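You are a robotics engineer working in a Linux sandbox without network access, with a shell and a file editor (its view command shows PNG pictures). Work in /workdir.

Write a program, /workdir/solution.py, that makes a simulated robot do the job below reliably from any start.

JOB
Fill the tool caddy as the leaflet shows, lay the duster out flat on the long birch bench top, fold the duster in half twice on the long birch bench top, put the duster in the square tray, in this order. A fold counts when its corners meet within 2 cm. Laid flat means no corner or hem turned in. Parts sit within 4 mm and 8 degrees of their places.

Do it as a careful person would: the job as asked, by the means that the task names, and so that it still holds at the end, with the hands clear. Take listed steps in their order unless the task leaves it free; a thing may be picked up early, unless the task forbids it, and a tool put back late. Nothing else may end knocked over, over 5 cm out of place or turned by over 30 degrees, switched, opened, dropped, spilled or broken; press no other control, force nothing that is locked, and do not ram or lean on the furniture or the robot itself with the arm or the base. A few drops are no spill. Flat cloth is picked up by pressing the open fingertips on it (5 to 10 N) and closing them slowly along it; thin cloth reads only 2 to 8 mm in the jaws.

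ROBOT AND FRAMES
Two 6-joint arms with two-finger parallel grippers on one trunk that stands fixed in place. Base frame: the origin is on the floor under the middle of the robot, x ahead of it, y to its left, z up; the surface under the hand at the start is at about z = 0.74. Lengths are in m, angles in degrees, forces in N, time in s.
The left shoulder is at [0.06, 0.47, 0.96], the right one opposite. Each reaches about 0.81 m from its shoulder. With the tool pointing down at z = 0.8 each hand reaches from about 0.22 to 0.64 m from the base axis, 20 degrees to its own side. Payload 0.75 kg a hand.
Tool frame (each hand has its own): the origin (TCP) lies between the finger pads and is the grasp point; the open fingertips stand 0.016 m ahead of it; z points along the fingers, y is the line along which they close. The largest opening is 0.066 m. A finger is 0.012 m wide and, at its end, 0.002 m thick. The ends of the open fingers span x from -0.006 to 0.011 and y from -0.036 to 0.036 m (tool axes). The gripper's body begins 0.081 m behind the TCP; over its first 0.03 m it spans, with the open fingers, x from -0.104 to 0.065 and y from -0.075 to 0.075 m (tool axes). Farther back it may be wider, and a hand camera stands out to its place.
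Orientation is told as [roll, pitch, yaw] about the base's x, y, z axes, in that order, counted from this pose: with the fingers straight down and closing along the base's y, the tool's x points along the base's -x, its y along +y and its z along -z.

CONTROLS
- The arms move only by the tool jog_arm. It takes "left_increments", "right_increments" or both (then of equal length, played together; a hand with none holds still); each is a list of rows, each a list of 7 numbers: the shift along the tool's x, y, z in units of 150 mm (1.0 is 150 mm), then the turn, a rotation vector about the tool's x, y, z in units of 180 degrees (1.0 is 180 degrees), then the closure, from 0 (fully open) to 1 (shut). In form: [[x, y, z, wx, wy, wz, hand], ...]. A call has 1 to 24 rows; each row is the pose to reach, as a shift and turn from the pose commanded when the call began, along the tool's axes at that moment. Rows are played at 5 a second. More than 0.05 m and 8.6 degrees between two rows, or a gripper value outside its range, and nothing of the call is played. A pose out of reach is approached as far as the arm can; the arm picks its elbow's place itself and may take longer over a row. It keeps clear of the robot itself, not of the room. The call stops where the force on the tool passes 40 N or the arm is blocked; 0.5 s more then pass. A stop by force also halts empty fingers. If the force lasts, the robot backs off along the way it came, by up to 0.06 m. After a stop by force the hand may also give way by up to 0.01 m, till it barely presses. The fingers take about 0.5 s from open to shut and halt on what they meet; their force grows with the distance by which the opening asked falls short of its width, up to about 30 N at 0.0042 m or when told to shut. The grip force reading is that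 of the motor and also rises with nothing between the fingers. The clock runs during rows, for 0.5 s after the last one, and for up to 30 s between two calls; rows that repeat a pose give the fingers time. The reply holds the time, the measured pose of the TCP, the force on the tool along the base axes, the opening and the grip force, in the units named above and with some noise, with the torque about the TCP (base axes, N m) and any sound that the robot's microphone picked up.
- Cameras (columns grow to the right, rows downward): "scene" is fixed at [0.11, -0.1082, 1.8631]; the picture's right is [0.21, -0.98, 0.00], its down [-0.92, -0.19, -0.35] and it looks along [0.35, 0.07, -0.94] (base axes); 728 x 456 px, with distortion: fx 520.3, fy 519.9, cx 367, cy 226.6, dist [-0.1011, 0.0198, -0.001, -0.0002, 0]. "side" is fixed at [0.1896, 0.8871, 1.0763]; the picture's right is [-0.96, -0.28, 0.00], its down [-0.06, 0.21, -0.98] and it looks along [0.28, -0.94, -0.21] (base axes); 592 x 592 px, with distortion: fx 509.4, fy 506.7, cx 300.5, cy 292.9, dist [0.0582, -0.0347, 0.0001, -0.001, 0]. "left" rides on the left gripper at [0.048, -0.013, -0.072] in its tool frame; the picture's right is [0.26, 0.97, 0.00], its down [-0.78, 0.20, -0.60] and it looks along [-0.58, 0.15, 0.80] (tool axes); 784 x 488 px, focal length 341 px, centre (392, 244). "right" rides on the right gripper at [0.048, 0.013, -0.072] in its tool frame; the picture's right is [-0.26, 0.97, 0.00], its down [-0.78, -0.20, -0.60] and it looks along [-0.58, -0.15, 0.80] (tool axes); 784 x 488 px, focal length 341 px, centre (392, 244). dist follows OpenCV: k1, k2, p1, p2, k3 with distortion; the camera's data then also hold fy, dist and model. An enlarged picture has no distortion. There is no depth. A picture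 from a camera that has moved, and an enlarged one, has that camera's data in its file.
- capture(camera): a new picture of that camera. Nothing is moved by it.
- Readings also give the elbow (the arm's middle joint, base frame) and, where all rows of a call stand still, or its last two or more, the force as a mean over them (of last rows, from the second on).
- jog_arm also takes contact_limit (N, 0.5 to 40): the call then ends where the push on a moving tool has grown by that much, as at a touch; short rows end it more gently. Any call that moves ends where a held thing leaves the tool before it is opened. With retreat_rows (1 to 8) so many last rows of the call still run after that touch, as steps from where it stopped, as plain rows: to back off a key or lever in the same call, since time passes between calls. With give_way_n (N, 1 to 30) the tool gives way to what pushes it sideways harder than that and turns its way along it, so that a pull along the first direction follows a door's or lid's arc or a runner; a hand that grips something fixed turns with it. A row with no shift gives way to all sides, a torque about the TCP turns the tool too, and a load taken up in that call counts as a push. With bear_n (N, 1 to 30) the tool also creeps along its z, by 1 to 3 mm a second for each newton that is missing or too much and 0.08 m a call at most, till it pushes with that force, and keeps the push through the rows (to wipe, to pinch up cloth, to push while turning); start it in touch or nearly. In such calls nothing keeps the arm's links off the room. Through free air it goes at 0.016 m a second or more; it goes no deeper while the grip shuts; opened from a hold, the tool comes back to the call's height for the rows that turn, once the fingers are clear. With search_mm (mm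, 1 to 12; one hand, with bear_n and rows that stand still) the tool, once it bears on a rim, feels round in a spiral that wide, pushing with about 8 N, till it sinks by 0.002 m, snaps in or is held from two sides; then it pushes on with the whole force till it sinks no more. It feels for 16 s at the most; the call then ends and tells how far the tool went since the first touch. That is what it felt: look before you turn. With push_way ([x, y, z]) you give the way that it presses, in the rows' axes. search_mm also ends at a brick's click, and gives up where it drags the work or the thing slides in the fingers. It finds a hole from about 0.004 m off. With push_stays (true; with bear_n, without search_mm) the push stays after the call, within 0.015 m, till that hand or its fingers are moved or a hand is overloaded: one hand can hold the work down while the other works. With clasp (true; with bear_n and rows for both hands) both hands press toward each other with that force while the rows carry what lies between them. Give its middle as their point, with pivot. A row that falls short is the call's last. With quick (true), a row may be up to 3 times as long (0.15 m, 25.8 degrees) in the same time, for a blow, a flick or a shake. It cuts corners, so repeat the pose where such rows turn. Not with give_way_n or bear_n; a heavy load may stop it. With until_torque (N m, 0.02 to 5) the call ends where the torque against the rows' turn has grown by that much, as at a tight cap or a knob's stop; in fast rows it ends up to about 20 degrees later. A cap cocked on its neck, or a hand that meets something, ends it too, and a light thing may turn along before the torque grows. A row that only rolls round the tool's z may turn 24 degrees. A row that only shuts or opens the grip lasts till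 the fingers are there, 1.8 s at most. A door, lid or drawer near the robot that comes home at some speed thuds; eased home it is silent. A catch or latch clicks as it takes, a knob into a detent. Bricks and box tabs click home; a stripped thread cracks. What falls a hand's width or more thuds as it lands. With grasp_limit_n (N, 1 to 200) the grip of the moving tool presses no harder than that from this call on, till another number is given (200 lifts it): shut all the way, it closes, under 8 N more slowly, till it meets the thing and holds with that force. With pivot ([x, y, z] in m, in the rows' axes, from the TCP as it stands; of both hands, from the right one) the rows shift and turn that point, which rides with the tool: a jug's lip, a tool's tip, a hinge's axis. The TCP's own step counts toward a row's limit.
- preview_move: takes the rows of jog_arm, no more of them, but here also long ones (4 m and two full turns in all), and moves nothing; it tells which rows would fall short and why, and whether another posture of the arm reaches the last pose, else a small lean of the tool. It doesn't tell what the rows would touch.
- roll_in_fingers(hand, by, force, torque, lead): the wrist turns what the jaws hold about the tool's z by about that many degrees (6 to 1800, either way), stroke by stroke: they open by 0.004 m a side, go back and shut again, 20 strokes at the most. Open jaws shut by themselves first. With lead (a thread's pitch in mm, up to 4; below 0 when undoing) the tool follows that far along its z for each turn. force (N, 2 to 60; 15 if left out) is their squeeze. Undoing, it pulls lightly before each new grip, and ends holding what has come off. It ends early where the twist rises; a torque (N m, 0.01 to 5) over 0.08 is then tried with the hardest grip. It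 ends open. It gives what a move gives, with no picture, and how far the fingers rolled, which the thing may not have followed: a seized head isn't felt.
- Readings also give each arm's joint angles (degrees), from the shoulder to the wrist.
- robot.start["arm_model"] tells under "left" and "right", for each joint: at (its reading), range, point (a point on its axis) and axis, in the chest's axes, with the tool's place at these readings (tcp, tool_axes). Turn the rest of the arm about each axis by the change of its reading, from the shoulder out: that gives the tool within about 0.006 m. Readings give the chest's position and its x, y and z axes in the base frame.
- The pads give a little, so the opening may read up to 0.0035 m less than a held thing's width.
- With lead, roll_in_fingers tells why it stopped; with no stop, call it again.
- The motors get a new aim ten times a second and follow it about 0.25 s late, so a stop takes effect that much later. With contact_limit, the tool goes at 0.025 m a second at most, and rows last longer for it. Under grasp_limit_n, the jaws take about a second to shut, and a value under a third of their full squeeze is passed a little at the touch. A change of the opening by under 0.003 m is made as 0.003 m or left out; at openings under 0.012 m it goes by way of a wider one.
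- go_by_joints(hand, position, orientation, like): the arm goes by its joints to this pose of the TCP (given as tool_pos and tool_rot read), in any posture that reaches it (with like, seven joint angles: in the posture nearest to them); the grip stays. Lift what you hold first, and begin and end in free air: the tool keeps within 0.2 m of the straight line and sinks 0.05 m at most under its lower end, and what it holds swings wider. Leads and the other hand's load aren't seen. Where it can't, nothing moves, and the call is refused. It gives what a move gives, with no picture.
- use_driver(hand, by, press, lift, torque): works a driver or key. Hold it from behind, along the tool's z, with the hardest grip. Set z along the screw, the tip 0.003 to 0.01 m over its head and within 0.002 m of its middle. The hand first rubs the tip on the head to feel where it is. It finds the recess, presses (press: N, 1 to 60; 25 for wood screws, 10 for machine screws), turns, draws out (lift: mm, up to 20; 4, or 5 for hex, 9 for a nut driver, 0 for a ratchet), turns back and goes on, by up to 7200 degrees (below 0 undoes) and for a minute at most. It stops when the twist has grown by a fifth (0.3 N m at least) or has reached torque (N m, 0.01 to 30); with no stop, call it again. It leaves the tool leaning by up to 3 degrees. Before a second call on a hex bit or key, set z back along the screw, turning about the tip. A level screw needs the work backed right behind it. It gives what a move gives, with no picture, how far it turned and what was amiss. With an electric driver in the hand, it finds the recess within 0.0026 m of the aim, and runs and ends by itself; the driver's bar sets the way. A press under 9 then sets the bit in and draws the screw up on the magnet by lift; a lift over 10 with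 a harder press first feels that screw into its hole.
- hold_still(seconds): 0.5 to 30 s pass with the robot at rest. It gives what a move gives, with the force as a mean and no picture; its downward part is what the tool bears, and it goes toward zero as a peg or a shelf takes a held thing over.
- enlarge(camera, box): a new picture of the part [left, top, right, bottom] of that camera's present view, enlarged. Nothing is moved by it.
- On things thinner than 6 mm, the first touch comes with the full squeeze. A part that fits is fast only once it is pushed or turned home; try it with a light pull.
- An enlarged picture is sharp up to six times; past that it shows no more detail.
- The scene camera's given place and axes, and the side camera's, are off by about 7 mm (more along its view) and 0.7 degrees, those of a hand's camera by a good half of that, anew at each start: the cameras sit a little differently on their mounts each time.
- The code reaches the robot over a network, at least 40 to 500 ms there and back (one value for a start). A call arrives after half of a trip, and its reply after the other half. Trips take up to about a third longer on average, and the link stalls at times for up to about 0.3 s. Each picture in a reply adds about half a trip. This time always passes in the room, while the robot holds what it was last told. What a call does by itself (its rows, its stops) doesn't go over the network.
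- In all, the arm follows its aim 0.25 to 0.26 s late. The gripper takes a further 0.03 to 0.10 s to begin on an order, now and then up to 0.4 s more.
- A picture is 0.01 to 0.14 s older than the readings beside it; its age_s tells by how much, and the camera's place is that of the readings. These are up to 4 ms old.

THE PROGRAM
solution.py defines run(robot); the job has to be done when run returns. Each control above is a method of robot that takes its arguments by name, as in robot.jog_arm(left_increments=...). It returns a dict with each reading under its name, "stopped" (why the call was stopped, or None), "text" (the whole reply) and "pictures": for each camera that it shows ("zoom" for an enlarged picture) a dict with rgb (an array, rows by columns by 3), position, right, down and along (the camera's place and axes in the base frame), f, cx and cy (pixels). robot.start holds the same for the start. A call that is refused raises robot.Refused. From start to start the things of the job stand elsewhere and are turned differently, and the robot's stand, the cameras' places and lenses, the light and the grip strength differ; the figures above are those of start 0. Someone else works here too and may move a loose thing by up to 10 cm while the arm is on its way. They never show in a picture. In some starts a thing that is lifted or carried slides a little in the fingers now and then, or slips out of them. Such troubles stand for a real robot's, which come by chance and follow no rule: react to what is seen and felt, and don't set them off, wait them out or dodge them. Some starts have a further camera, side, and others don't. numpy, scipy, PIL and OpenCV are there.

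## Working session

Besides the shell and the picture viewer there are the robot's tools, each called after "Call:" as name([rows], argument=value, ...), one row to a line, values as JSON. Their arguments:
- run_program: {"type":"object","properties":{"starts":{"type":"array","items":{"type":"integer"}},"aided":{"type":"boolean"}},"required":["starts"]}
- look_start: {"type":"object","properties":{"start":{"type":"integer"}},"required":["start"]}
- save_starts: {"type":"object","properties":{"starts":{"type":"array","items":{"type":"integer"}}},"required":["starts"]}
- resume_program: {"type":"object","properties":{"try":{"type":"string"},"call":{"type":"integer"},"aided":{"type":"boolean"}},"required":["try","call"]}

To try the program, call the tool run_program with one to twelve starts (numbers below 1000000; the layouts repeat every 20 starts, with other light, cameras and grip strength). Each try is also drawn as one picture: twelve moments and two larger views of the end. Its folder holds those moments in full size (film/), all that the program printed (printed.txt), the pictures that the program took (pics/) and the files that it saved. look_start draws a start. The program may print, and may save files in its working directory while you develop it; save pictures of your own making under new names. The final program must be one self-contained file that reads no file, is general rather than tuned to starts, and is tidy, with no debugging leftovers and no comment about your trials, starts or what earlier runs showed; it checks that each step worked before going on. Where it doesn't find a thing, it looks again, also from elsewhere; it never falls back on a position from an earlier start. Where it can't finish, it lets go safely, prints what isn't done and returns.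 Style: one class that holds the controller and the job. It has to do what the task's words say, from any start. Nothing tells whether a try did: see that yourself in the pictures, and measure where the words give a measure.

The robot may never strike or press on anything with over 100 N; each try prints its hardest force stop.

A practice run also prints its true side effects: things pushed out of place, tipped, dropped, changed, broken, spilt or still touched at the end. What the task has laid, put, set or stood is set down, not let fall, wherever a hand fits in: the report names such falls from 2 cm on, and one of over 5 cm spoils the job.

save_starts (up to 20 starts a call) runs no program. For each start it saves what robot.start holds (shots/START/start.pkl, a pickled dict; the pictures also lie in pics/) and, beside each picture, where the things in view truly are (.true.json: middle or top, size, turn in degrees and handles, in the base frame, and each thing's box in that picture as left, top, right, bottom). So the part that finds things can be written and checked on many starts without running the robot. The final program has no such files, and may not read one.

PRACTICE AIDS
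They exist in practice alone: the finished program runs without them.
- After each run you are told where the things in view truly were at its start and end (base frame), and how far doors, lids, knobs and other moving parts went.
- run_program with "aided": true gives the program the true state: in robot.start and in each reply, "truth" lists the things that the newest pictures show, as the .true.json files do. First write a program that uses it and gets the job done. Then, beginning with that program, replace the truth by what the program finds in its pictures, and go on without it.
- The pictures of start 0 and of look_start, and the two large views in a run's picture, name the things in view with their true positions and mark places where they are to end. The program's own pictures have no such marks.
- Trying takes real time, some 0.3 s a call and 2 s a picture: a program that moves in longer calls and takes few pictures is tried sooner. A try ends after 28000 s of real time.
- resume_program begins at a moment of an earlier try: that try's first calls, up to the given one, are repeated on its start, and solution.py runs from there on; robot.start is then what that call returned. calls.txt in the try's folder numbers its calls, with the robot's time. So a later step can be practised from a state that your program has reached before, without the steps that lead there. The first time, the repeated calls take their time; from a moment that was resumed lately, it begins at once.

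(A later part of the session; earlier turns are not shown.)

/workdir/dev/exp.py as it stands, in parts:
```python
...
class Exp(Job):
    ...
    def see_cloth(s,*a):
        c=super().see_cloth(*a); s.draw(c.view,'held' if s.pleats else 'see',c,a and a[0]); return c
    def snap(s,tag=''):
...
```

Call:
run_program(starts=[102,106,108,116,101,103,109,100,113,107,114,105], aided=true)

```text
start 102: the program ran to its end; ended at 736 s after 392 calls; force stops 0; side effects: none; picture: runs/070_start102/film.png
truly, at the start (base frame, m): parts tube middle [0.402, 0.077, 0.783], turned -96.0 degrees; parts tube middle [0.425, -0.045, 0.754], turned 176.0 degrees; parts tube middle [0.346, 0.179, 0.783], turned -51.0 degrees; parts tube middle [0.319, 0.115, 0.783], turned -16.0 degrees; gear oil dropper middle [0.369, 0.024, 0.789], turned -145.0 degrees; round pin punch middle [0.38, 0.13, 0.791], turned -90.0 degrees; duster middle [0.437, -0.135, 0.757], its own corners [[0.537, -0.094, 0.741], [0.526, -0.177, 0.75], [0.338, -0.13, 0.742], [0.435, -0.047, 0.74]], 25% lying open; long birch bench top top [0.62, -0.16, 0.74], turned -90.0 degrees; square tray top [0.384, -0.455, 0.744], turned -87.0 degrees; caddy board middle [0.4, 0.13, 0.744], turned -90.0 degrees; tool caddy middle [0.485, 0.13, 0.766], turned -90.0 degrees
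truly, at the end (base frame, m): parts tube middle [0.509, 0.185, 0.793], turned -110.0 degrees; parts tube middle [0.509, 0.129, 0.793], turned -35.0 degrees; parts tube middle [0.508, 0.073, 0.793], turned -80.0 degrees; parts tube middle [0.463, 0.186, 0.793], turned 14.0 degrees; gear oil dropper middle [0.462, 0.13, 0.799], turned -90.0 degrees; round pin punch middle [0.462, 0.073, 0.801], turned -60.0 degrees; duster middle [0.398, -0.161, 0.742], its own corners [[0.472, -0.299, 0.742], [0.464, -0.023, 0.754], [0.464, -0.018, 0.744], [0.475, -0.303, 0.741]], 50% lying open; long birch bench top top [0.62, -0.16, 0.74], turned -90.0 degrees; square tray top [0.384, -0.455, 0.744], turned -87.0 degrees; caddy board middle [0.4, 0.13, 0.744], turned -90.0 degrees
EXC TypeError("object of type 'NoneType' has no len()")

start 106: the program ran to its end; ended at 814 s after 442 calls; force stops 1, the hardest at 40 N; side effects: none; picture: runs/070_start106/film.png
truly, at the start (base frame, m): parts tube middle [0.314, 0.009, 0.783], turned -95.0 degrees; parts tube middle [0.426, -0.036, 0.753], turned 178.0 degrees; parts tube middle [0.378, 0.215, 0.783], turned -90.0 degrees; parts tube middle [0.367, 0.049, 0.783], turned -32.0 degrees; gear oil dropper middle [0.316, 0.17, 0.789], turned -140.0 degrees; round pin punch middle [0.38, 0.13, 0.791], turned -90.0 degrees; duster middle [0.41, -0.145, 0.757], its own corners [[0.466, -0.089, 0.741], [0.503, -0.16, 0.747], [0.332, -0.159, 0.741], [0.33, -0.105, 0.747]], 24% lying open; long birch bench top top [0.62, -0.16, 0.74], turned -90.0 degrees; square tray top [0.387, -0.447, 0.744], turned -95.0 degrees; tool caddy middle [0.485, 0.13, 0.766], turned -90.0 degrees; caddy board middle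 [0.4, 0.13, 0.744], turned -90.0 degrees; square tray middle [0.387, -0.447, 0.752], turned -95.0 degrees
truly, at the end (base frame, m): parts tube middle [0.509, 0.185, 0.793], turned -80.0 degrees; parts tube middle [0.509, 0.13, 0.793], turned 20.0 degrees; parts tube middle [0.509, 0.073, 0.793], turned -59.0 degrees; parts tube middle [0.462, 0.185, 0.793], turned -1.0 degrees; gear oil dropper middle [0.463, 0.13, 0.799], turned -89.0 degrees; round pin punch middle [0.463, 0.073, 0.801], turned -59.0 degrees; duster middle [0.396, -0.147, 0.742], its own corners [[0.466, -0.29, 0.745], [0.476, -0.013, 0.756], [0.46, -0.004, 0.741], [0.46, -0.291, 0.744]], 50% lying open; long birch bench top top [0.62, -0.16, 0.74], turned -90.0 degrees; square tray top [0.387, -0.447, 0.744], turned -95.0 degrees; caddy board middle [0.4, 0.13, 0.744], turned -90.0 degrees
EXC TypeError("object of type 'NoneType' has no len()")

start 108: the program ran to its end; ended at 1359 s after 623 calls; force stops 0; side effects: none; picture: runs/070_start108/film.png
truly, at the start (base frame, m): parts tube middle [0.401, -0.006, 0.783], turned 45.0 degrees; parts tube middle [0.343, -0.087, 0.753], turned 0.0 degrees; parts tube middle [0.346, 0.003, 0.783], turned -117.0 degrees; parts tube middle [0.382, 0.097, 0.783], turned 54.0 degrees; gear oil dropper middle [0.375, 0.147, 0.789], turned 102.0 degrees; round pin punch middle [0.43, 0.08, 0.791], turned -90.0 degrees; duster middle [0.524, -0.227, 0.756], its own corners [[0.589, -0.19, 0.741], [0.619, -0.264, 0.745], [0.446, -0.213, 0.741], [0.498, -0.139, 0.741]], 25% lying open; long birch bench top top [0.67, -0.21, 0.74], turned -90.0 degrees; square tray top [0.413, -0.492, 0.744], turned -94.0 degrees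; caddy board middle [0.45, 0.08, 0.744], turned -90.0 degrees; tool caddy middle [0.535, 0.08, 0.766], turned -90.0 degrees
truly, at the end (base frame, m): parts tube middle [0.559, 0.137, 0.793], turned 61.0 degrees; parts tube middle [0.559, 0.081, 0.793], turned -87.0 degrees; parts tube middle [0.559, 0.026, 0.793], turned -148.0 degrees; parts tube middle [0.512, 0.137, 0.793], turned 86.0 degrees; gear oil dropper middle [0.513, 0.081, 0.799], turned 180.0 degrees; round pin punch middle [0.513, 0.026, 0.801], turned -29.0 degrees; duster middle [0.453, -0.185, 0.749], its own corners [[0.607, -0.259, 0.747], [0.464, -0.208, 0.746], [0.282, -0.088, 0.741], [0.472, -0.247, 0.748]], 35% lying open; long birch bench top top [0.67, -0.21, 0.74], turned -90.0 degrees; square tray top [0.413, -0.492, 0.744], turned -94.0 degrees
Stopped: the duster did not come out flat. Not done: lay the duster flat, fold it once, fold it again, put it in the tray.

start 116: the program ran to its end; ended at 700 s after 383 calls; force stops 0; side effects: none; picture: runs/070_start116/film.png
truly, at the start (base frame, m): parts tube middle [0.334, -0.042, 0.754], turned -9.0 degrees; parts tube middle [0.317, 0.079, 0.783], turned 49.0 degrees; parts tube middle [0.297, 0.169, 0.783], turned 165.0 degrees; parts tube middle [0.297, 0.127, 0.783], turned -90.0 degrees; gear oil dropper middle [0.395, 0.186, 0.789], turned 140.0 degrees; round pin punch middle [0.38, 0.13, 0.791], turned -90.0 degrees; duster middle [0.341, -0.137, 0.756], its own corners [[0.417, -0.098, 0.741], [0.425, -0.179, 0.744], [0.264, -0.121, 0.741], [0.315, -0.043, 0.741]], 25% lying open; long birch bench top top [0.62, -0.16, 0.74], turned -90.0 degrees; square tray top [0.388, -0.446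, 0.744], turned -86.0 degrees; caddy board middle [0.4, 0.13, 0.744], turned -90.0 degrees; tool caddy middle [0.485, 0.13, 0.766], turned -90.0 degrees
truly, at the end (base frame, m): parts tube middle [0.509, 0.186, 0.793], turned 52.0 degrees; parts tube middle [0.508, 0.13, 0.793], turned 70.0 degrees; parts tube middle [0.508, 0.074, 0.793], turned -150.0 degrees; parts tube middle [0.461, 0.186, 0.793], turned -91.0 degrees; gear oil dropper middle [0.463, 0.13, 0.799], turned 179.0 degrees; round pin punch middle [0.461, 0.075, 0.801], turned -60.0 degrees; duster middle [0.368, -0.14, 0.742], its own corners [[0.429, 0.004, 0.741], [0.441, -0.28, 0.741], [0.447, -0.278, 0.742], [0.426, 0.005, 0.744]], 50% lying open; long birch bench top top [0.62, -0.16, 0.74], turned -90.0 degrees; square tray top [0.388, -0.446, 0.744], turned -86.0 degrees; caddy board middle [0.4, 0.13, 0.744], turned -90.0 degrees
EXC TypeError("object of type 'NoneType' has no len()")

start 101: the program ran to its end; ended at 1329 s after 567 calls; force stops 0; side effects: none; picture: runs/070_start101/film.png
truly, at the start (base frame, m): parts tube middle [0.434, 0.011, 0.783], turned -151.0 degrees; parts tube middle [0.343, -0.004, 0.783], turned -90.0 degrees; parts tube middle [0.396, 0.151, 0.783], turned -112.0 degrees; parts tube middle [0.347, 0.077, 0.783], turned -90.0 degrees; gear oil dropper middle [0.441, 0.16, 0.789], turned -109.0 degrees; round pin punch middle [0.43, 0.08, 0.791], turned -90.0 degrees; duster middle [0.527, -0.224, 0.756], its own corners [[0.594, -0.164, 0.741], [0.623, -0.238, 0.744], [0.456, -0.224, 0.741], [0.489, -0.137, 0.741]], 26% lying open; long birch bench top top [0.67, -0.21, 0.74], turned -90.0 degrees; square tray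 top [0.396, -0.528, 0.744], turned -92.0 degrees; caddy board middle [0.45, 0.08, 0.744], turned -90.0 degrees; tool caddy middle [0.535, 0.08, 0.766], turned -90.0 degrees
truly, at the end (base frame, m): parts tube middle [0.559, 0.135, 0.793], turned -136.0 degrees; parts tube middle [0.558, 0.08, 0.793], turned -75.0 degrees; parts tube middle [0.557, 0.024, 0.793], turned -157.0 degrees; parts tube middle [0.511, 0.135, 0.793], turned -59.0 degrees; gear oil dropper middle [0.511, 0.08, 0.799], turned -90.0 degrees; round pin punch middle [0.512, 0.023, 0.801], turned -29.0 degrees; duster middle [0.455, -0.219, 0.752], its own corners [[0.468, -0.202, 0.741], [0.295, -0.096, 0.767], [0.51, -0.247, 0.759], [0.564, -0.315, 0.741]], 47% lying open; long birch bench top top [0.67, -0.21, 0.74], turned -90.0 degrees; square tray top [0.396, -0.528, 0.744], turned -92.0 degrees
Stopped: the duster did not come out flat. Not done: lay the duster flat, fold it once, fold it again, put it in the tray.

start 103: the program ran to its end; ended at 701 s after 384 calls; force stops 0; side effects: none; picture: runs/070_start103/film.png
truly, at the start (base frame, m): parts tube middle [0.401, 0.04, 0.783], turned -117.0 degrees; parts tube middle [0.375, -0.025, 0.783], turned -70.0 degrees; parts tube middle [0.382, 0.166, 0.783], turned -61.0 degrees; parts tube middle [0.374, 0.11, 0.783], turned 51.0 degrees; gear oil dropper middle [0.438, 0.118, 0.789], turned 41.0 degrees; round pin punch middle [0.43, 0.08, 0.791], turned -90.0 degrees; duster middle [0.439, -0.237, 0.758], its own corners [[0.489, -0.17, 0.741], [0.534, -0.237, 0.744], [0.353, -0.282, 0.741], [0.368, -0.16, 0.751]], 29% lying open; long birch bench top top [0.67, -0.21, 0.74], turned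 -90.0 degrees; square tray top [0.427, -0.499, 0.744], turned -82.0 degrees; caddy board middle [0.45, 0.08, 0.744], turned -90.0 degrees; tool caddy middle [0.535, 0.08, 0.766], turned -90.0 degrees
truly, at the end (base frame, m): parts tube middle [0.558, 0.135, 0.793], turned -148.0 degrees; parts tube middle [0.559, 0.079, 0.793], turned -86.0 degrees; parts tube middle [0.559, 0.024, 0.793], turned -17.0 degrees; parts tube middle [0.513, 0.136, 0.793], turned 66.0 degrees; gear oil dropper middle [0.513, 0.079, 0.799], turned -180.0 degrees; round pin punch middle [0.512, 0.023, 0.801], turned -30.0 degrees; duster middle [0.367, -0.21, 0.742], its own corners [[0.451, -0.07, 0.742], [0.42, -0.354, 0.751], [0.429, -0.355, 0.744], [0.439, -0.067, 0.741]], 50% lying open; long birch bench top top [0.67, -0.21, 0.74], turned -90.0 degrees; square tray top [0.427, -0.499, 0.744], turned -82.0 degrees
EXC TypeError("object of type 'NoneType' has no len()")

start 109: the program ran to its end; ended at 777 s after 373 calls; force stops 0; side effects: none; picture: runs/070_start109/film.png
truly, at the start (base frame, m): parts tube middle [0.403, 0.04, 0.783], turned 117.0 degrees; parts tube middle [0.352, -0.028, 0.783], turned 76.0 degrees; parts tube middle [0.428, 0.165, 0.783], turned -90.0 degrees; parts tube middle [0.362, 0.103, 0.783], turned -80.0 degrees; gear oil dropper middle [0.345, 0.16, 0.789], turned -90.0 degrees; round pin punch middle [0.43, 0.08, 0.791], turned -90.0 degrees; duster middle [0.467, -0.222, 0.756], its own corners [[0.545, -0.196, 0.741], [0.555, -0.277, 0.752], [0.388, -0.206, 0.741], [0.409, -0.164, 0.742]], 24% lying open; long birch bench top top [0.67, -0.21, 0.74], turned -90.0 degrees; square tray top [0.421,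 -0.509, 0.744], turned -84.0 degrees; caddy board middle [0.45, 0.08, 0.744], turned -90.0 degrees; tool caddy middle [0.535, 0.08, 0.766], turned -90.0 degrees
truly, at the end (base frame, m): parts tube middle [0.557, 0.137, 0.793], turned 57.0 degrees; parts tube middle [0.557, 0.081, 0.793], turned 91.0 degrees; parts tube middle [0.557, 0.025, 0.793], turned -45.0 degrees; parts tube middle [0.512, 0.135, 0.793], turned -50.0 degrees; gear oil dropper middle [0.512, 0.079, 0.799], turned -90.0 degrees; round pin punch middle [0.512, 0.023, 0.801], turned -90.0 degrees; duster middle [0.368, -0.206, 0.743], its own corners [[0.433, -0.349, 0.745], [0.431, -0.351, 0.744], [0.441, -0.062, 0.741], [0.443, -0.067, 0.75]], 50% lying open; long birch bench top top [0.67, -0.21, 0.74], turned -90.0 degrees; square tray top [0.421, -0.509, 0.744], turned -84.0 degrees
EXC TypeError("object of type 'NoneType' has no len()")

start 100: the program ran to its end; ended at 1435 s after 612 calls; force stops 0; side effects: none; picture: runs/070_start100/film.png
truly, at the start (base frame, m): parts tube middle [0.394, 0.044, 0.783], turned 16.0 degrees; parts tube middle [0.456, 0.061, 0.783], turned 40.0 degrees; parts tube middle [0.456, 0.205, 0.783], turned 17.0 degrees; parts tube middle [0.387, 0.169, 0.783], turned -112.0 degrees; gear oil dropper middle [0.342, 0.16, 0.789], turned -168.0 degrees; round pin punch middle [0.43, 0.13, 0.791], turned -90.0 degrees; duster middle [0.494, -0.188, 0.756], its own corners [[0.578, -0.139, 0.741], [0.59, -0.223, 0.748], [0.405, -0.196, 0.741], [0.432, -0.128, 0.741]], 27% lying open; long birch bench top top [0.67, -0.16, 0.74], turned -90.0 degrees; square tray top [0.413, -0.469, 0.744], turned -93.0 degrees; caddy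 board middle [0.45, 0.13, 0.744], turned -90.0 degrees; tool caddy middle [0.535, 0.13, 0.766], turned -90.0 degrees
truly, at the end (base frame, m): parts tube middle [0.558, 0.186, 0.793], turned 17.0 degrees; parts tube middle [0.558, 0.129, 0.793], turned 10.0 degrees; parts tube middle [0.558, 0.074, 0.793], turned -28.0 degrees; parts tube middle [0.513, 0.187, 0.793], turned -142.0 degrees; gear oil dropper middle [0.513, 0.131, 0.799], turned -90.0 degrees; round pin punch middle [0.512, 0.074, 0.801], turned -76.0 degrees; duster middle [0.407, -0.162, 0.743], its own corners [[0.484, -0.296, 0.744], [0.47, -0.303, 0.746], [0.471, -0.018, 0.741], [0.47, -0.019, 0.75]], 49% lying open; long birch bench top top [0.67, -0.16, 0.74], turned -90.0 degrees; square tray top [0.413, -0.469, 0.744], turned -93.0 degrees
EXC TypeError("object of type 'NoneType' has no len()")

start 113: the program ran to its end; ended at 922 s after 442 calls; force stops 0; side effects: none; picture: runs/070_start113/film.png
truly, at the start (base frame, m): parts tube middle [0.44, 0.104, 0.783], turned -70.0 degrees; parts tube middle [0.365, 0.061, 0.783], turned -9.0 degrees; parts tube middle [0.455, 0.221, 0.783], turned 105.0 degrees; parts tube middle [0.365, 0.106, 0.783], turned 90.0 degrees; gear oil dropper middle [0.34, 0.234, 0.789], turned 2.0 degrees; round pin punch middle [0.43, 0.18, 0.791], turned -90.0 degrees; duster middle [0.424, -0.133, 0.758], its own corners [[0.506, -0.075, 0.741], [0.517, -0.162, 0.748], [0.333, -0.16, 0.743], [0.399, -0.049, 0.741]], 27% lying open; long birch bench top top [0.67, -0.11, 0.74], turned -90.0 degrees; square tray top [0.425, -0.406, 0.744], turned -85.0 degrees; caddy board middle [0.45, 0.18, 0.744], turned -90.0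 degrees; tool caddy middle [0.535, 0.18, 0.766], turned -90.0 degrees; square tray middle [0.425, -0.406, 0.752], turned -85.0 degrees
truly, at the end (base frame, m): parts tube middle [0.557, 0.235, 0.793], turned -71.0 degrees; parts tube middle [0.557, 0.18, 0.793], turned 36.0 degrees; parts tube middle [0.557, 0.125, 0.793], turned 150.0 degrees; parts tube middle [0.513, 0.237, 0.793], turned 103.0 degrees; gear oil dropper middle [0.512, 0.18, 0.799], turned 0.0 degrees; round pin punch middle [0.511, 0.125, 0.801], turned -61.0 degrees; duster middle [0.403, -0.096, 0.743], its own corners [[0.479, 0.045, 0.741], [0.472, -0.236, 0.741], [0.473, -0.235, 0.744], [0.469, 0.041, 0.748]], 50% lying open; long birch bench top top [0.67, -0.11, 0.74], turned -90.0 degrees; square tray top [0.425, -0.406, 0.744], turned -85.0 degrees
EXC TypeError("object of type 'NoneType' has no len()")

start 107: the program ran to its end; ended at 1210 s after 549 calls; force stops 0; side effects: none; picture: runs/070_start107/film.png
truly, at the start (base frame, m): parts tube middle [0.443, 0.181, 0.783], turned -153.0 degrees; parts tube middle [0.352, 0.246, 0.783], turned -158.0 degrees; parts tube middle [0.395, 0.219, 0.783], turned -91.0 degrees; parts tube middle [0.331, 0.319, 0.783], turned -7.0 degrees; gear oil dropper middle [0.426, 0.307, 0.789], turned 170.0 degrees; round pin punch middle [0.43, 0.23, 0.791], turned -90.0 degrees; duster middle [0.395, -0.045, 0.755], its own corners [[0.454, 0.007, 0.741], [0.491, -0.063, 0.749], [0.304, -0.065, 0.741], [0.346, 0.037, 0.741]], 27% lying open; long birch bench top top [0.67, -0.06, 0.74], turned -90.0 degrees; square tray top [0.404, -0.341, 0.744], turned -84.0 degrees; caddy board middle [0.45, 0.23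, 0.744], turned -90.0 degrees; tool caddy middle [0.535, 0.23, 0.766], turned -90.0 degrees; square tray middle [0.404, -0.341, 0.752], turned -84.0 degrees
truly, at the end (base frame, m): parts tube middle [0.558, 0.285, 0.793], turned -140.0 degrees; parts tube middle [0.558, 0.23, 0.793], turned -159.0 degrees; parts tube middle [0.558, 0.174, 0.793], turned -106.0 degrees; parts tube middle [0.511, 0.286, 0.793], turned 8.0 degrees; gear oil dropper middle [0.512, 0.23, 0.799], turned -179.0 degrees; round pin punch middle [0.511, 0.174, 0.801], turned -76.0 degrees; duster middle [0.369, -0.046, 0.744], its own corners [[0.503, 0.105, 0.747], [0.484, -0.161, 0.741], [0.338, -0.199, 0.742], [0.302, 0.074, 0.751]], 70% lying open; long birch bench top top [0.67, -0.06, 0.74], turned -90.0 degrees; square tray top [0.404, -0.341, 0.744], turned -84.0 degrees; square tray middle [0.404, -0.341, 0.752], turned -84.0 degrees
Stopped: the duster did not come out flat. Not done: lay the duster flat, fold it once, fold it again, put it in the tray.

start 114: the program ran to its end; ended at 915 s after 432 calls; force stops 0; side effects: none; picture: runs/070_start114/film.png
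truly, at the start (base frame, m): parts tube middle [0.368, 0.063, 0.783], turned 85.0 degrees; parts tube middle [0.289, 0.106, 0.783], turned 83.0 degrees; parts tube middle [0.347, 0.23, 0.783], turned 162.0 degrees; parts tube middle [0.283, 0.186, 0.783], turned -70.0 degrees; gear oil dropper middle [0.295, 0.26, 0.789], turned -90.0 degrees; round pin punch middle [0.38, 0.18, 0.791], turned -90.0 degrees; duster middle [0.436, -0.062, 0.757], its own corners [[0.527, -0.023, 0.743], [0.533, -0.096, 0.762], [0.347, -0.064, 0.742], [0.462, 0.016, 0.752]], 26% lying open; long birch bench top top [0.62, -0.11, 0.74], turned -90.0 degrees; square tray top [0.371, -0.391, 0.744], turned -90.0 degrees; caddy board middle [0.4, 0.18, 0.744], turned -90.0 degrees; tool caddy middle [0.485, 0.18, 0.766], turned -90.0 degrees; square tray middle [0.371, -0.391, 0.752], turned -90.0 degrees
truly, at the end (base frame, m): parts tube middle [0.509, 0.235, 0.793], turned 101.0 degrees; parts tube middle [0.508, 0.18, 0.793], turned 76.0 degrees; parts tube middle [0.507, 0.125, 0.793], turned 146.0 degrees; parts tube middle [0.463, 0.235, 0.793], turned -24.0 degrees; gear oil dropper middle [0.462, 0.181, 0.799], turned -90.0 degrees; round pin punch middle [0.463, 0.124, 0.801], turned -60.0 degrees; duster middle [0.405, -0.099, 0.742], its own corners [[0.467, 0.047, 0.744], [0.478, -0.24, 0.741], [0.476, -0.244, 0.741], [0.471, 0.042, 0.741]], 51% lying open; long birch bench top top [0.62, -0.11, 0.74], turned -90.0 degrees; square tray top [0.371, -0.392, 0.744], turned -90.0 degrees; caddy board middle [0.4, 0.18, 0.744], turned -90.0 degrees; square tray middle [0.371, -0.392, 0.752], turned -90.0 degrees
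EXC TypeError("object of type 'NoneType' has no len()")

start 105: the program ran to its end; ended at 660 s after 353 calls; force stops 0; side effects: none; picture: runs/070_start105/film.png
truly, at the start (base frame, m): parts tube middle [0.328, 0.06, 0.783], turned -164.0 degrees; parts tube middle [0.305, 0.149, 0.783], turned 73.0 degrees; parts tube middle [0.403, 0.177, 0.783], turned 77.0 degrees; parts tube middle [0.323, 0.103, 0.783], turned -95.0 degrees; gear oil dropper middle [0.295, 0.21, 0.789], turned -90.0 degrees; round pin punch middle [0.38, 0.13, 0.791], turned -90.0 degrees; duster middle [0.4, -0.104, 0.757], its own corners [[0.481, -0.07, 0.741], [0.482, -0.158, 0.746], [0.344, -0.078, 0.741], [0.351, -0.03, 0.747]], 25% lying open; long birch bench top top [0.62, -0.16, 0.74], turned -90.0 degrees; square tray top [0.387, -0.446, 0.744], turned -87.0 degrees; caddy board middle [0.4, 0.13, 0.744], turned -90.0 degrees; tool caddy middle [0.485, 0.13, 0.766], turned -90.0 degrees; square tray middle [0.387, -0.446, 0.752], turned -87.0 degrees
truly, at the end (base frame, m): parts tube middle [0.508, 0.185, 0.793], turned -134.0 degrees; parts tube middle [0.509, 0.129, 0.793], turned 74.0 degrees; parts tube middle [0.509, 0.074, 0.793], turned 92.0 degrees; parts tube middle [0.462, 0.185, 0.793], turned -64.0 degrees; gear oil dropper middle [0.463, 0.13, 0.799], turned 1.0 degrees; round pin punch middle [0.462, 0.073, 0.801], turned -60.0 degrees; duster middle [0.375, -0.157, 0.743], its own corners [[0.43, -0.014, 0.744], [0.458, -0.04, 0.741], [0.457, -0.295, 0.742], [0.429, -0.302, 0.741]], 50% lying open; long birch bench top top [0.62, -0.16, 0.74], turned -90.0 degrees; square tray top [0.387, -0.446, 0.744], turned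 -87.0 degrees; caddy board middle [0.4, 0.13, 0.744], turned -90.0 degrees
EXC TypeError("object of type 'NoneType' has no len()")
```

```bash
cd /workdir; sed -i "s/'held' if s.pleats else 'see',c,a and a\[0\]); return c/'held' if s.pleats else 'see',c,a[0] if a and a[0] is not None else ()); return c/" dev/exp.py; grep -n "def see_cloth" -A1 dev/exp.py; cat cl.py fl.py seq.py; python cl.py 070 | head -150
```

```text
61:    def see_cloth(s,*a):
62-        c=super().see_cloth(*a); s.draw(c.view,'held' if s.pleats else 'see',c,a[0] if a and a[0] is not None else ()); return c
import sys,glob,re
for d in sorted(glob.glob(f'/workdir/runs/{sys.argv[1]}_*'),key=lambda d:int(d.split('start')[1])):
    o=d.split('start')[1]+':'
    for l in open(d+'/out.txt'):
        w=l.split('] ',1)[-1].split()
        if not w: continue
        if w[0]=='see': o+=f" |{w[3] if len(w)>3 else w[1]}|"
        elif w[0]=='pinch': o+=f" {w[1][0].upper()}{w[3]}:{w[4]}/{w[-1]}"
        elif w[0]=='STOP': o+=' LEFT' if 'left the tool' in l else ' FORCE' if 'force' in l else ' STOP'
        elif w[0].isupper() and w[0] not in('MARK','MEET'): o+=' '+w[0][:2]+'('+','.join(x[0] if x in('True','False') else x for x in w[1:])+')'
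        elif 'Error' in l or 'Refused' in l: o+=' '+l[:200]
    print(o)
# fl.py first last: fold logs of runs
import sys,glob,re
for n in range(int(sys.argv[1]),int(sys.argv[-1])+1):
  for d in sorted(glob.glob(f'/workdir/runs/{n:03d}_*')):
    print('==',d.split('/')[-1])
    for l in open(d+'/out.txt'):
        t=l.split('] ',1)[-1].rstrip()
        if t.startswith(('MEET','pinch','hem','fold1','VAR')) or 'Error' in t or 'Refused' in t or 'force' in t or 'False' in t: print(' ',t.replace(', ',',')[:170])
# seq.py RUNDIR[,..] cols size: the picture before each lay (and the flat one), with the action
import sys,glob,cv2,numpy as np,os,re
d,cols,sz=sys.argv[1],int(sys.argv[2]),int(sys.argv[3]); ims=[]
for r in d.split(','):
    last=None; first=None
    for l in open(f'/workdir/runs/{r}/out.txt'):
        m=re.match(r'\[(\d+) .*?\] (\S+) ?(.*)',l)
        if not m: continue
        n,w,rest=m.groups()
        if w=='see': last=(n,rest)
        if w in('DRAG','SPREAD','FETCH','FOLDA','REGRIP','TURN') and last:
            im=cv2.imread(f'/workdir/runs/{r}/s{int(last[0]):03d}_see.png'); k=sz/max(im.shape); im=cv2.resize(im,None,fx=k,fy=k,interpolation=cv2.INTER_AREA).copy()
            cv2.putText(im,f"{r.split('start')[1]} {last[0]} {last[1].split()[0]} {w[:2]} {rest[:12]}",(3,13),0,.45,(0,0,0),1,cv2.LINE_AA); ims.append(im)
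    while len(ims)%cols and len(d.split(','))>1 and len(sys.argv)>4: ims.append(ims[0]*0)
h,w=ims[0].shape[:2]; M=np.zeros((-(-len(ims)//cols)*h,cols*w,3),np.uint8)
for i,im in enumerate(ims): M[i//cols*h:,i%cols*w:][:im.shape[0],:im.shape[1]]=im[:h,:w]
os.path.exists("/workdir/v/a.png") and os.remove("/workdir/v/a.png")
cv2.imwrite('/workdir/v/a.png',M)
100: |0.27| DR(1.1,1.0) R3:33/2.6 |0.28| DR(1.0,0.8) R1:23/0.0 R1:27/1.9 |0.59| SP(1.9,0.9,0.0) L1:21/1.9 R0:64/1.9 |0.8| SP(0.8,0.9,0.0) LEFT L1:14/1.5 R0:23/2.2 |0.77| DR(0.9,0.9) R2:24/1.9 |0.4| SP(1.8,0.9,0.0) L2:31/1.9 R3:24/2.2 |0.74| SP(0.8,0.9,0.0) L2:35/1.5 R3:57/1.5 |0.74| DR(0.9,0.9) R2:27/1.9 |0.51| SP(2.2,0.9,0.0) L2:38/1.9 R3:37/1.9 |0.77| SP(1.0,0.9,0.0) L2:28/1.5 R3:50/1.9 |0.77| SP(1.0,0.9,0.0) L2:29/1.5 R3:47/1.9 |0.77| DR(0.8,0.9) R2:34/2.2 |0.42| SP(2.6,0.9,0.0) LEFT L2:27/1.9 R1:19/1.5 |0.85| SM(1,2) |0.86| SM(0,3) |0.86| SM(2,1) |0.87| SM(3,0) |0.9| SM(1,0) |0.89| SM(0,1) |0.9| FE(2.1,0.2) LEFT L2:24/1.9 R1:19/1.5 |0.69| |0.69| SP(2.2,0.5,0.9) L3:11/1.1 R0:18/0.0 LEFT R0:21/1.5 |0.94| SM(1,2) |0.94| SM(2,1) |0.95| L3:36/1.5 R0:36/1.9 |0.49| [612 1434s 2472r] draw:67 < see_cloth:62 < do_duster:1712 < work:1726 < <lambda>:3 < go:41 TypeError("object of type 'NoneType' has no len()")

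101: |0.26| DR(0.8,0.6) R2:27/2.2 |0.54| SP(1.5,0.6,0.0) L2:16/9.5 R1:18/2.0 |0.76| FE(2.4,0.16) L2:38/2.2 R1:28/1.7 |0.36| |0.36| DR(0.8,0.5) R1:6/1.7 |0.38| DR(1.0,0.9) R3:21/0.0 R3:18/1.7 |0.42| SP(2.0,0.9,0.0) L3:16/1.7 R0:43/1.7 |0.49| DR(1.2,0.9) R0:19/1.7 |0.47| DR(1.5,0.9) R0:35/1.7 |0.43| SP(2.0,0.9,0.0) LEFT L0:32/1.7 R1:6/2.5 |0.79| SM(1,2) |0.87| SM(0,3) |0.88| SM(2,1) |0.88| SM(3,0) |0.87| SM(1,1) |0.88| SM(2,2) |0.87| SM(3,3) |0.87| DR(0.7,0.9) R3:10/0.0 R3:15/2.0 |0.5| SP(1.9,0.9,0.0) L3:12/2.2 R0:59/1.7 |0.58| SP(1.1,0.9,0.9) L3:12/1.4 R0:12/1.1 |0.77| DR(0.6,0.9) LEFT R3:32/0.6 |0.61| DR(1.4,0.9) R3:70/1.7 |0.45| SP(0.8,0.5,0.7) LEFT L3:49/1.7 R1:18/0.0 R1:13/0.0 |0.46| DR(1.2,0.9) R1:27/1.7 TR(RuntimeError('the,duster,did,not,come,out,flat'))
102: |0.25| DR(0.9,0.7) R2:13/1.8 |0.34| DR(1.0,0.9) R1:27/0.0 R1:30/1.8 |0.56| SP(2.0,0.9,0.0) LEFT L1:19/1.6 R2:64/1.8 |0.65| SP(1.1,0.9,0.8) LEFT L1:13/1.6 R3:26/1.2 |0.38| SP(1.5,0.9,0.8) L1:19/1.4 R0:25/1.6 |0.98| SM(0,0) |0.98| LEFT L1:36/1.6 R0:37/1.6 |0.51| [392 736s 1235r] draw:67 < see_cloth:62 < do_duster:1712 < work:1726 < <lambda>:3 < go:41 TypeError("object of type 'NoneType' has no len()")

103: |0.29| DR(1.0,0.8) R2:36/1.4 |0.36| DR(1.2,0.8) R0:21/2.2 |0.51| SP(1.8,0.9,0.0) LEFT L0:20/2.2 R3:59/2.2 |0.64| SP(1.3,0.9,0.8) L0:22/1.8 R3:19/1.4 |0.94| SM(0,3) |0.94| SM(3,0) |0.95| SP(2.1,0.9,0.9) L0:20/1.4 R1:23/1.4 |0.98| L0:34/1.4 R1:31/1.4 |0.5| [384 701s 1168r] draw:67 < see_cloth:62 < do_duster:1712 < work:1726 < <lambda>:3 < go:41 TypeError("object of type 'NoneType' has no len()")

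105: |0.25| DR(0.9,0.6) R3:35/2.2 |0.38| DR(1.1,0.9) R1:19/0.0 R1:22/1.8 |0.46| SP(1.8,0.9,0.0) LEFT L1:22/1.8 R2:64/2.0 |0.61| SP(2.1,0.9,0.9) LEFT L1:17/1.5 R2:15/0.0 R2:10/1.8 |0.87| SM(1,2) |0.96| LEFT L1:28/1.8 R2:41/1.5 |0.51| [353 659s 1160r] draw:67 < see_cloth:62 < do_duster:1712 < work:1726 < <lambda>:3 < go:41 TypeError("object of type 'NoneType' has no len()")

106: |0.24| DR(1.2,1.0) R0:25/1.9 |0.45| SP(2.0,1.0,0.0) LEFT L0:27/1.6 R3:49/2.1 |0.59| SP(1.4,1.0,0.7) L0:13/1.5 R3:9/1.6 |0.92| SM(1,2) |0.92| SM(1,0) |0.94| SM(0,1) |0.94| SM(0,0) |0.94| DR(0.6,1.0) R1:26/1.6 |0.58| SP(2.0,1.0,0.0) L1:32/1.9 R0:50/1.9 |0.63| SP(2.2,1.0,0.7) L1:32/1.5 R0:24/1.5 |0.96| SM(2,2) |0.96| FORCE L1:33/1.6 R0:26/1.4 |0.48| [442 814s 1458r] draw:67 < see_cloth:62 < do_duster:1712 < work:1726 < <lambda>:3 < go:41 TypeError("object of type 'NoneType' has no len()")

107: |0.27| DR(1.3,1.0) R0:27/1.8 |0.43| DR(1.2,0.8) R2:15/1.6 |0.3| DR(1.2,1.0) R3:28/1.8 |0.54| SP(2.0,1.0,0.0) L3:20/1.6 R2:48/1.6 |0.67| DR(0.9,0.9) R0:24/1.9 |0.35| DR(1.0,0.9) R0:25/1.8 |0.37| DR(1.3,0.8) R2:36/1.6 |0.45| SP(1.3,0.9,0.0) L2:20/2.0 R1:54/2.3 |0.78| SP(0.9,0.8,0.0) LEFT L3:1/1.5 R2:94/0.0 R2:94/0.0 |0.8| SM(1,2) |0.81| SM(3,2) |0.81| SM(0,0) |0.81| SM(1,1) |0.82| SP(1.1,0.9,0.0) L3:5/1.6 R2:134/0.0 R2:134/0.0 |0.83| SM(1,2) |0.81| SM(3,2) |0.83| SM(1,1) |0.76| DR(0.4,0.7) R3:30/1.6 |0.46| DR(1.1,1.0) R0:25/1.9 |0.44| SP(1.8,1.0,0.0) L0:23/1.6 R1:47/2.3 |0.68| FE(2.1,0.2) L0:24/1.9 R1:69/1.9 |0.49| |0.49| SP(2.1,0.7,0.4) L3:18/1.4 R2:4/0.0 LEFT R2:7/1.6 |0.91| SM(1,2) |0.91| SM(2,1) |0.91| SM(2,3) |0.91| FE(2.1,0.22) L3:3/1.6 R2:23/1.6 |0.7| TR(RuntimeError('the,duster,did,not,come,out,flat'))
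108: |0.25| DR(0.8,0.7) R2:18/1.9 |0.48| SP(1.7,0.8,0.0) L2:12/1.5 R1:13/2.3 |0.68| DR(1.0,1.0) LEFT R0:22/1.9 |0.45| SP(1.8,1.0,0.0) L0:32/1.1 R3:36/1.9 |0.71| SP(2.1,1.0,0.9) L0:15/1.5 R3:19/4.6 |0.88| SM(0,3) |0.89| SM(3,0) |0.89| SM(1,0) |0.9| SM(0,1) |0.9| SM(0,0) |0.9| SM(3,3) |0.9| DR(0.3,1.0) R0:21/2.3 |0.38| DR(1.4,1.0) R0:23/2.3 |0.38| DR(1.5,1.0) R0:23/1.9 |0.42| SP(2.0,1.0,0.0) LEFT L0:20/1.9 R1:21/0.0 R1:6/1.9 |0.75| FE(2.8,0.16) LEFT L0:31/1.5 R1:11/2.3 |0.42| |0.42| SP(2.8,0.7,0.7) L3:4/1.5 R2:18/3.8 |0.82| SM(1,2) |0.9| SM(0,3) |0.91| SM(3,0) |0.91| SM(1,0) |0.91| SM(0,0) |0.92| DR(0.2,0.4) R0:5/2.3 |0.35| DR(1.8,0.9) R2:3/1.5 |0.35| DR(1.2,0.9) R2:18/1.9 |0.38| SP(1.9,0.9,0.0) LEFT L2:26/2.3 R3:54/1.9 |0.67| DR(1.2,0.9) R2:30/1.5 TR(RuntimeError('the,duster,did,not,come,out,flat'))
109: |0.24| DR(0.6,0.6) R2:16/1.9 |0.52| SP(1.5,0.6,0.0) L2:27/2.6 R1:11/1.6 |0.77| FE(1.4,0.16) L2:14/1.9 R1:13/1.3 |0.42| |0.42| SP(1.3,0.0,1.0) LEFT L3:15/1.0 R0:16/0.0 R0:16/0.0 |0.43| SP(1.9,0.4,0.9) LEFT L3:20/1.6 R0:16/0.0 R0:17/1.6 |0.87| SM(1,2) |0.89| SM(0,3) |0.97| |0.98| L3:34/1.6 R0:35/1.6 |0.5| [373 777s 1294r] draw:67 < see_cloth:62 < do_duster:1712 < work:1726 < <lambda>:3 < go:41 TypeError("object of type 'NoneType' has no len()")

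113: |0.27| DR(0.9,0.8) R2:37/1.8 |0.31| DR(1.0,0.8) R0:21/1.8 |0.41| SP(1.9,0.9,0.0) L0:25/1.8 R1:18/1.8 |0.8| SM(1,2) |0.81| SM(0,3) |0.81| SM(2,1) |0.81| SM(3,0) |0.83| SM(1,1) |0.83| FE(2.4,0.22) L0:50/4.7 R1:26/1.8 LEFT |0.84| |0.84| SM(1,2) |0.84| SM(0,3) |0.83| SM(2,1) |0.83| SM(3,0) |0.84| SM(1,1) |0.84| FE(2.3,0.22) LEFT L0:45/0.0 R1:32/1.4 L0:31/1.8 |0.71| |0.71| SP(2.5,0.7,0.8) L3:5/1.4 R2:23/1.4 |0.98| SM(0,0) |0.98| SM(2,2) |0.98| L3:31/1.4 R2:34/6.1 |0.5| [442 922s 1399r] draw:67 < see_cloth:62 < do_duster:1712 < work:1726 < <lambda>:3 < go:41 TypeError("object of type 'NoneType' has no len()")

114: |0.26| DR(0.7,0.3) R1:29/7.4 |0.45| SP(1.2,0.5,0.0) LEFT L1:26/1.5 R2:58/1.9 |0.67| FE(2.5,0.2) L1:21/1.5 R2:89/1.5 |0.54| |0.54| DR(1.1,1.0) LEFT R0:21/1.9 |0.43| DR(1.1,1.0) LEFT R0:34/1.9 |0.41| SP(2.3,1.0,0.0) LEFT L0:18/1.9 R1:68/1.5 |0.53| SP(1.4,1.0,0.7) L0:8/1.5 R1:16/1.5 |0.93| SM(1,0) |0.93| SM(0,1) |0.93| FE(2.5,0.22) L0:8/1.9 R1:30/1.5 |0.72| |0.72| SP(2.8,0.9,0.9) L3:10/1.5 R2:19/1.5 |0.97| SM(0,0) |0.97| LEFT L3:42/1.5 R2:38/1.9 |0.5| [432 915s 1641r] draw:67 < see_cloth:62 < do_duster:1712 < work:1726 < <lambda>:3 < go:41 TypeError("object of type 'NoneType' has no len()")

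116: |0.25| DR(1.1,1.0) R3:20/0.0 R3:29/1.3 |0.4| SP(1.9,1.0,0.0) L3:18/0.0 R0:50/1.7 LEFT L3:19/1.5 |0.76| SP(2.1,1.0,0.8) LEFT L3:20/0.0 R2:18/1.8 L3:17/0.8 |0.87| SM(1,2) |0.88| SM(0,3) |0.96| L3:39/1.5 R2:38/1.7 |0.5| [383 699s 1130r] draw:67 < see_cloth:62 < do_duster:1712 < work:1726 < <lambda>:3 < go:41 TypeError("object of type 'NoneType' has no len()")
```

```bash
cd /workdir; python seq.py 070_start101,070_start108 8 240
```

```text
(no output)
```

View /workdir/v/a.png

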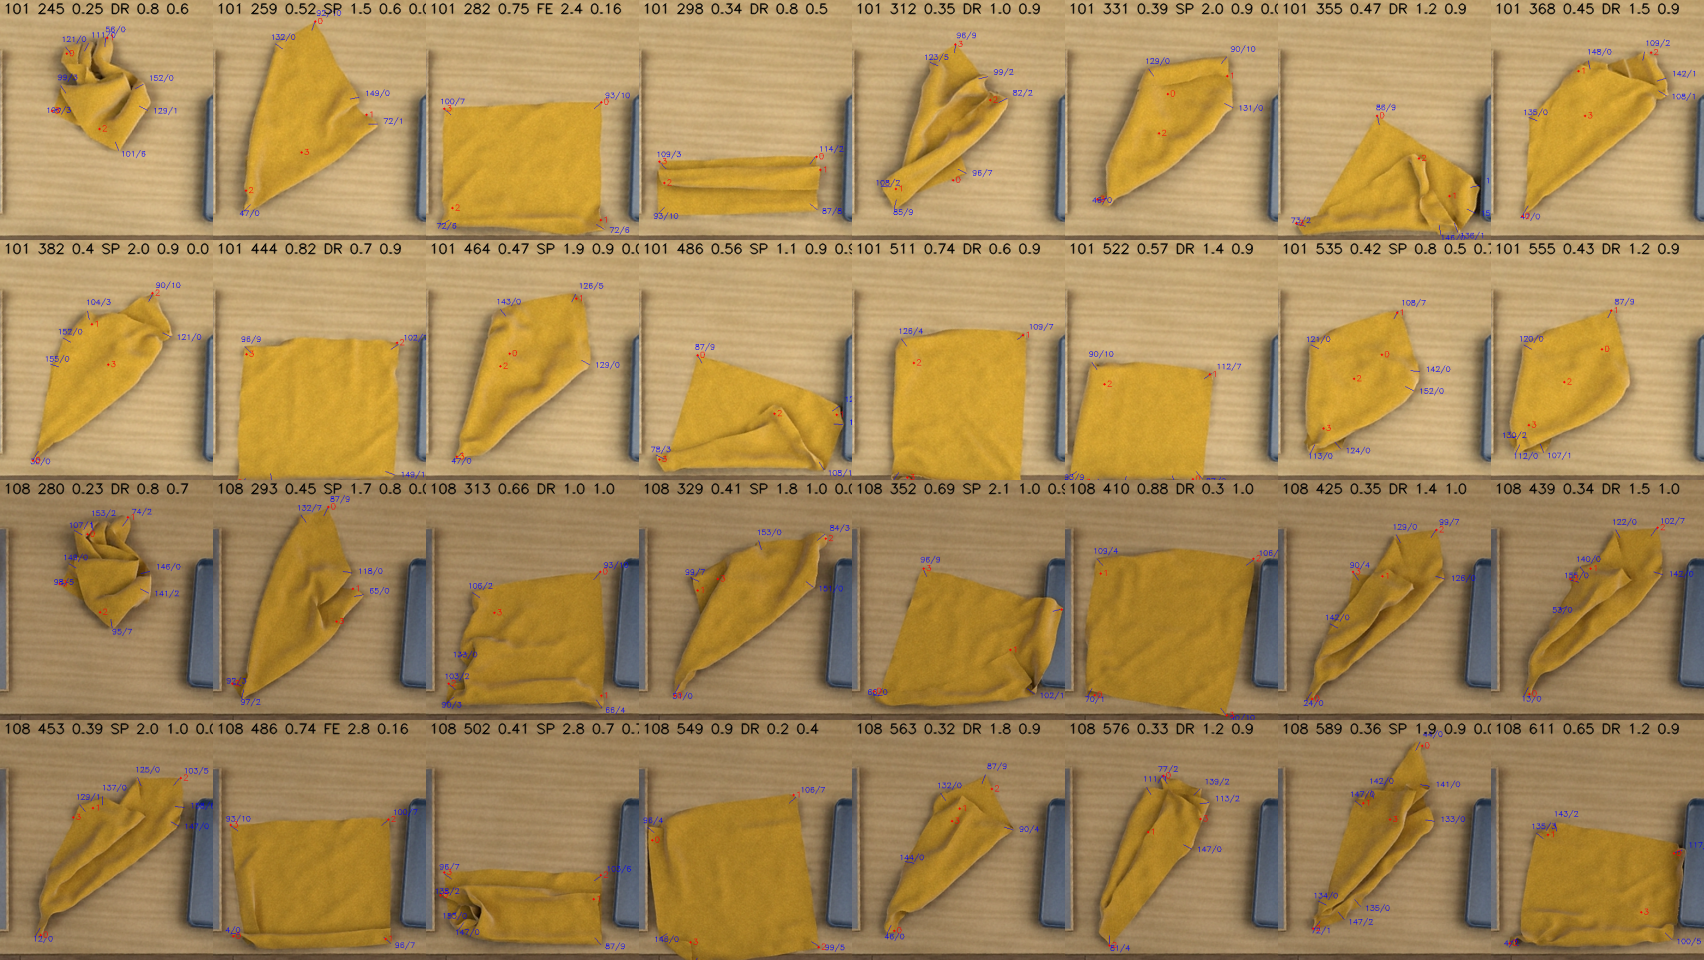

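```bash
cd /workdir; python seq.py 070_start100,070_start107 8 240
```

```text
(no output)
```

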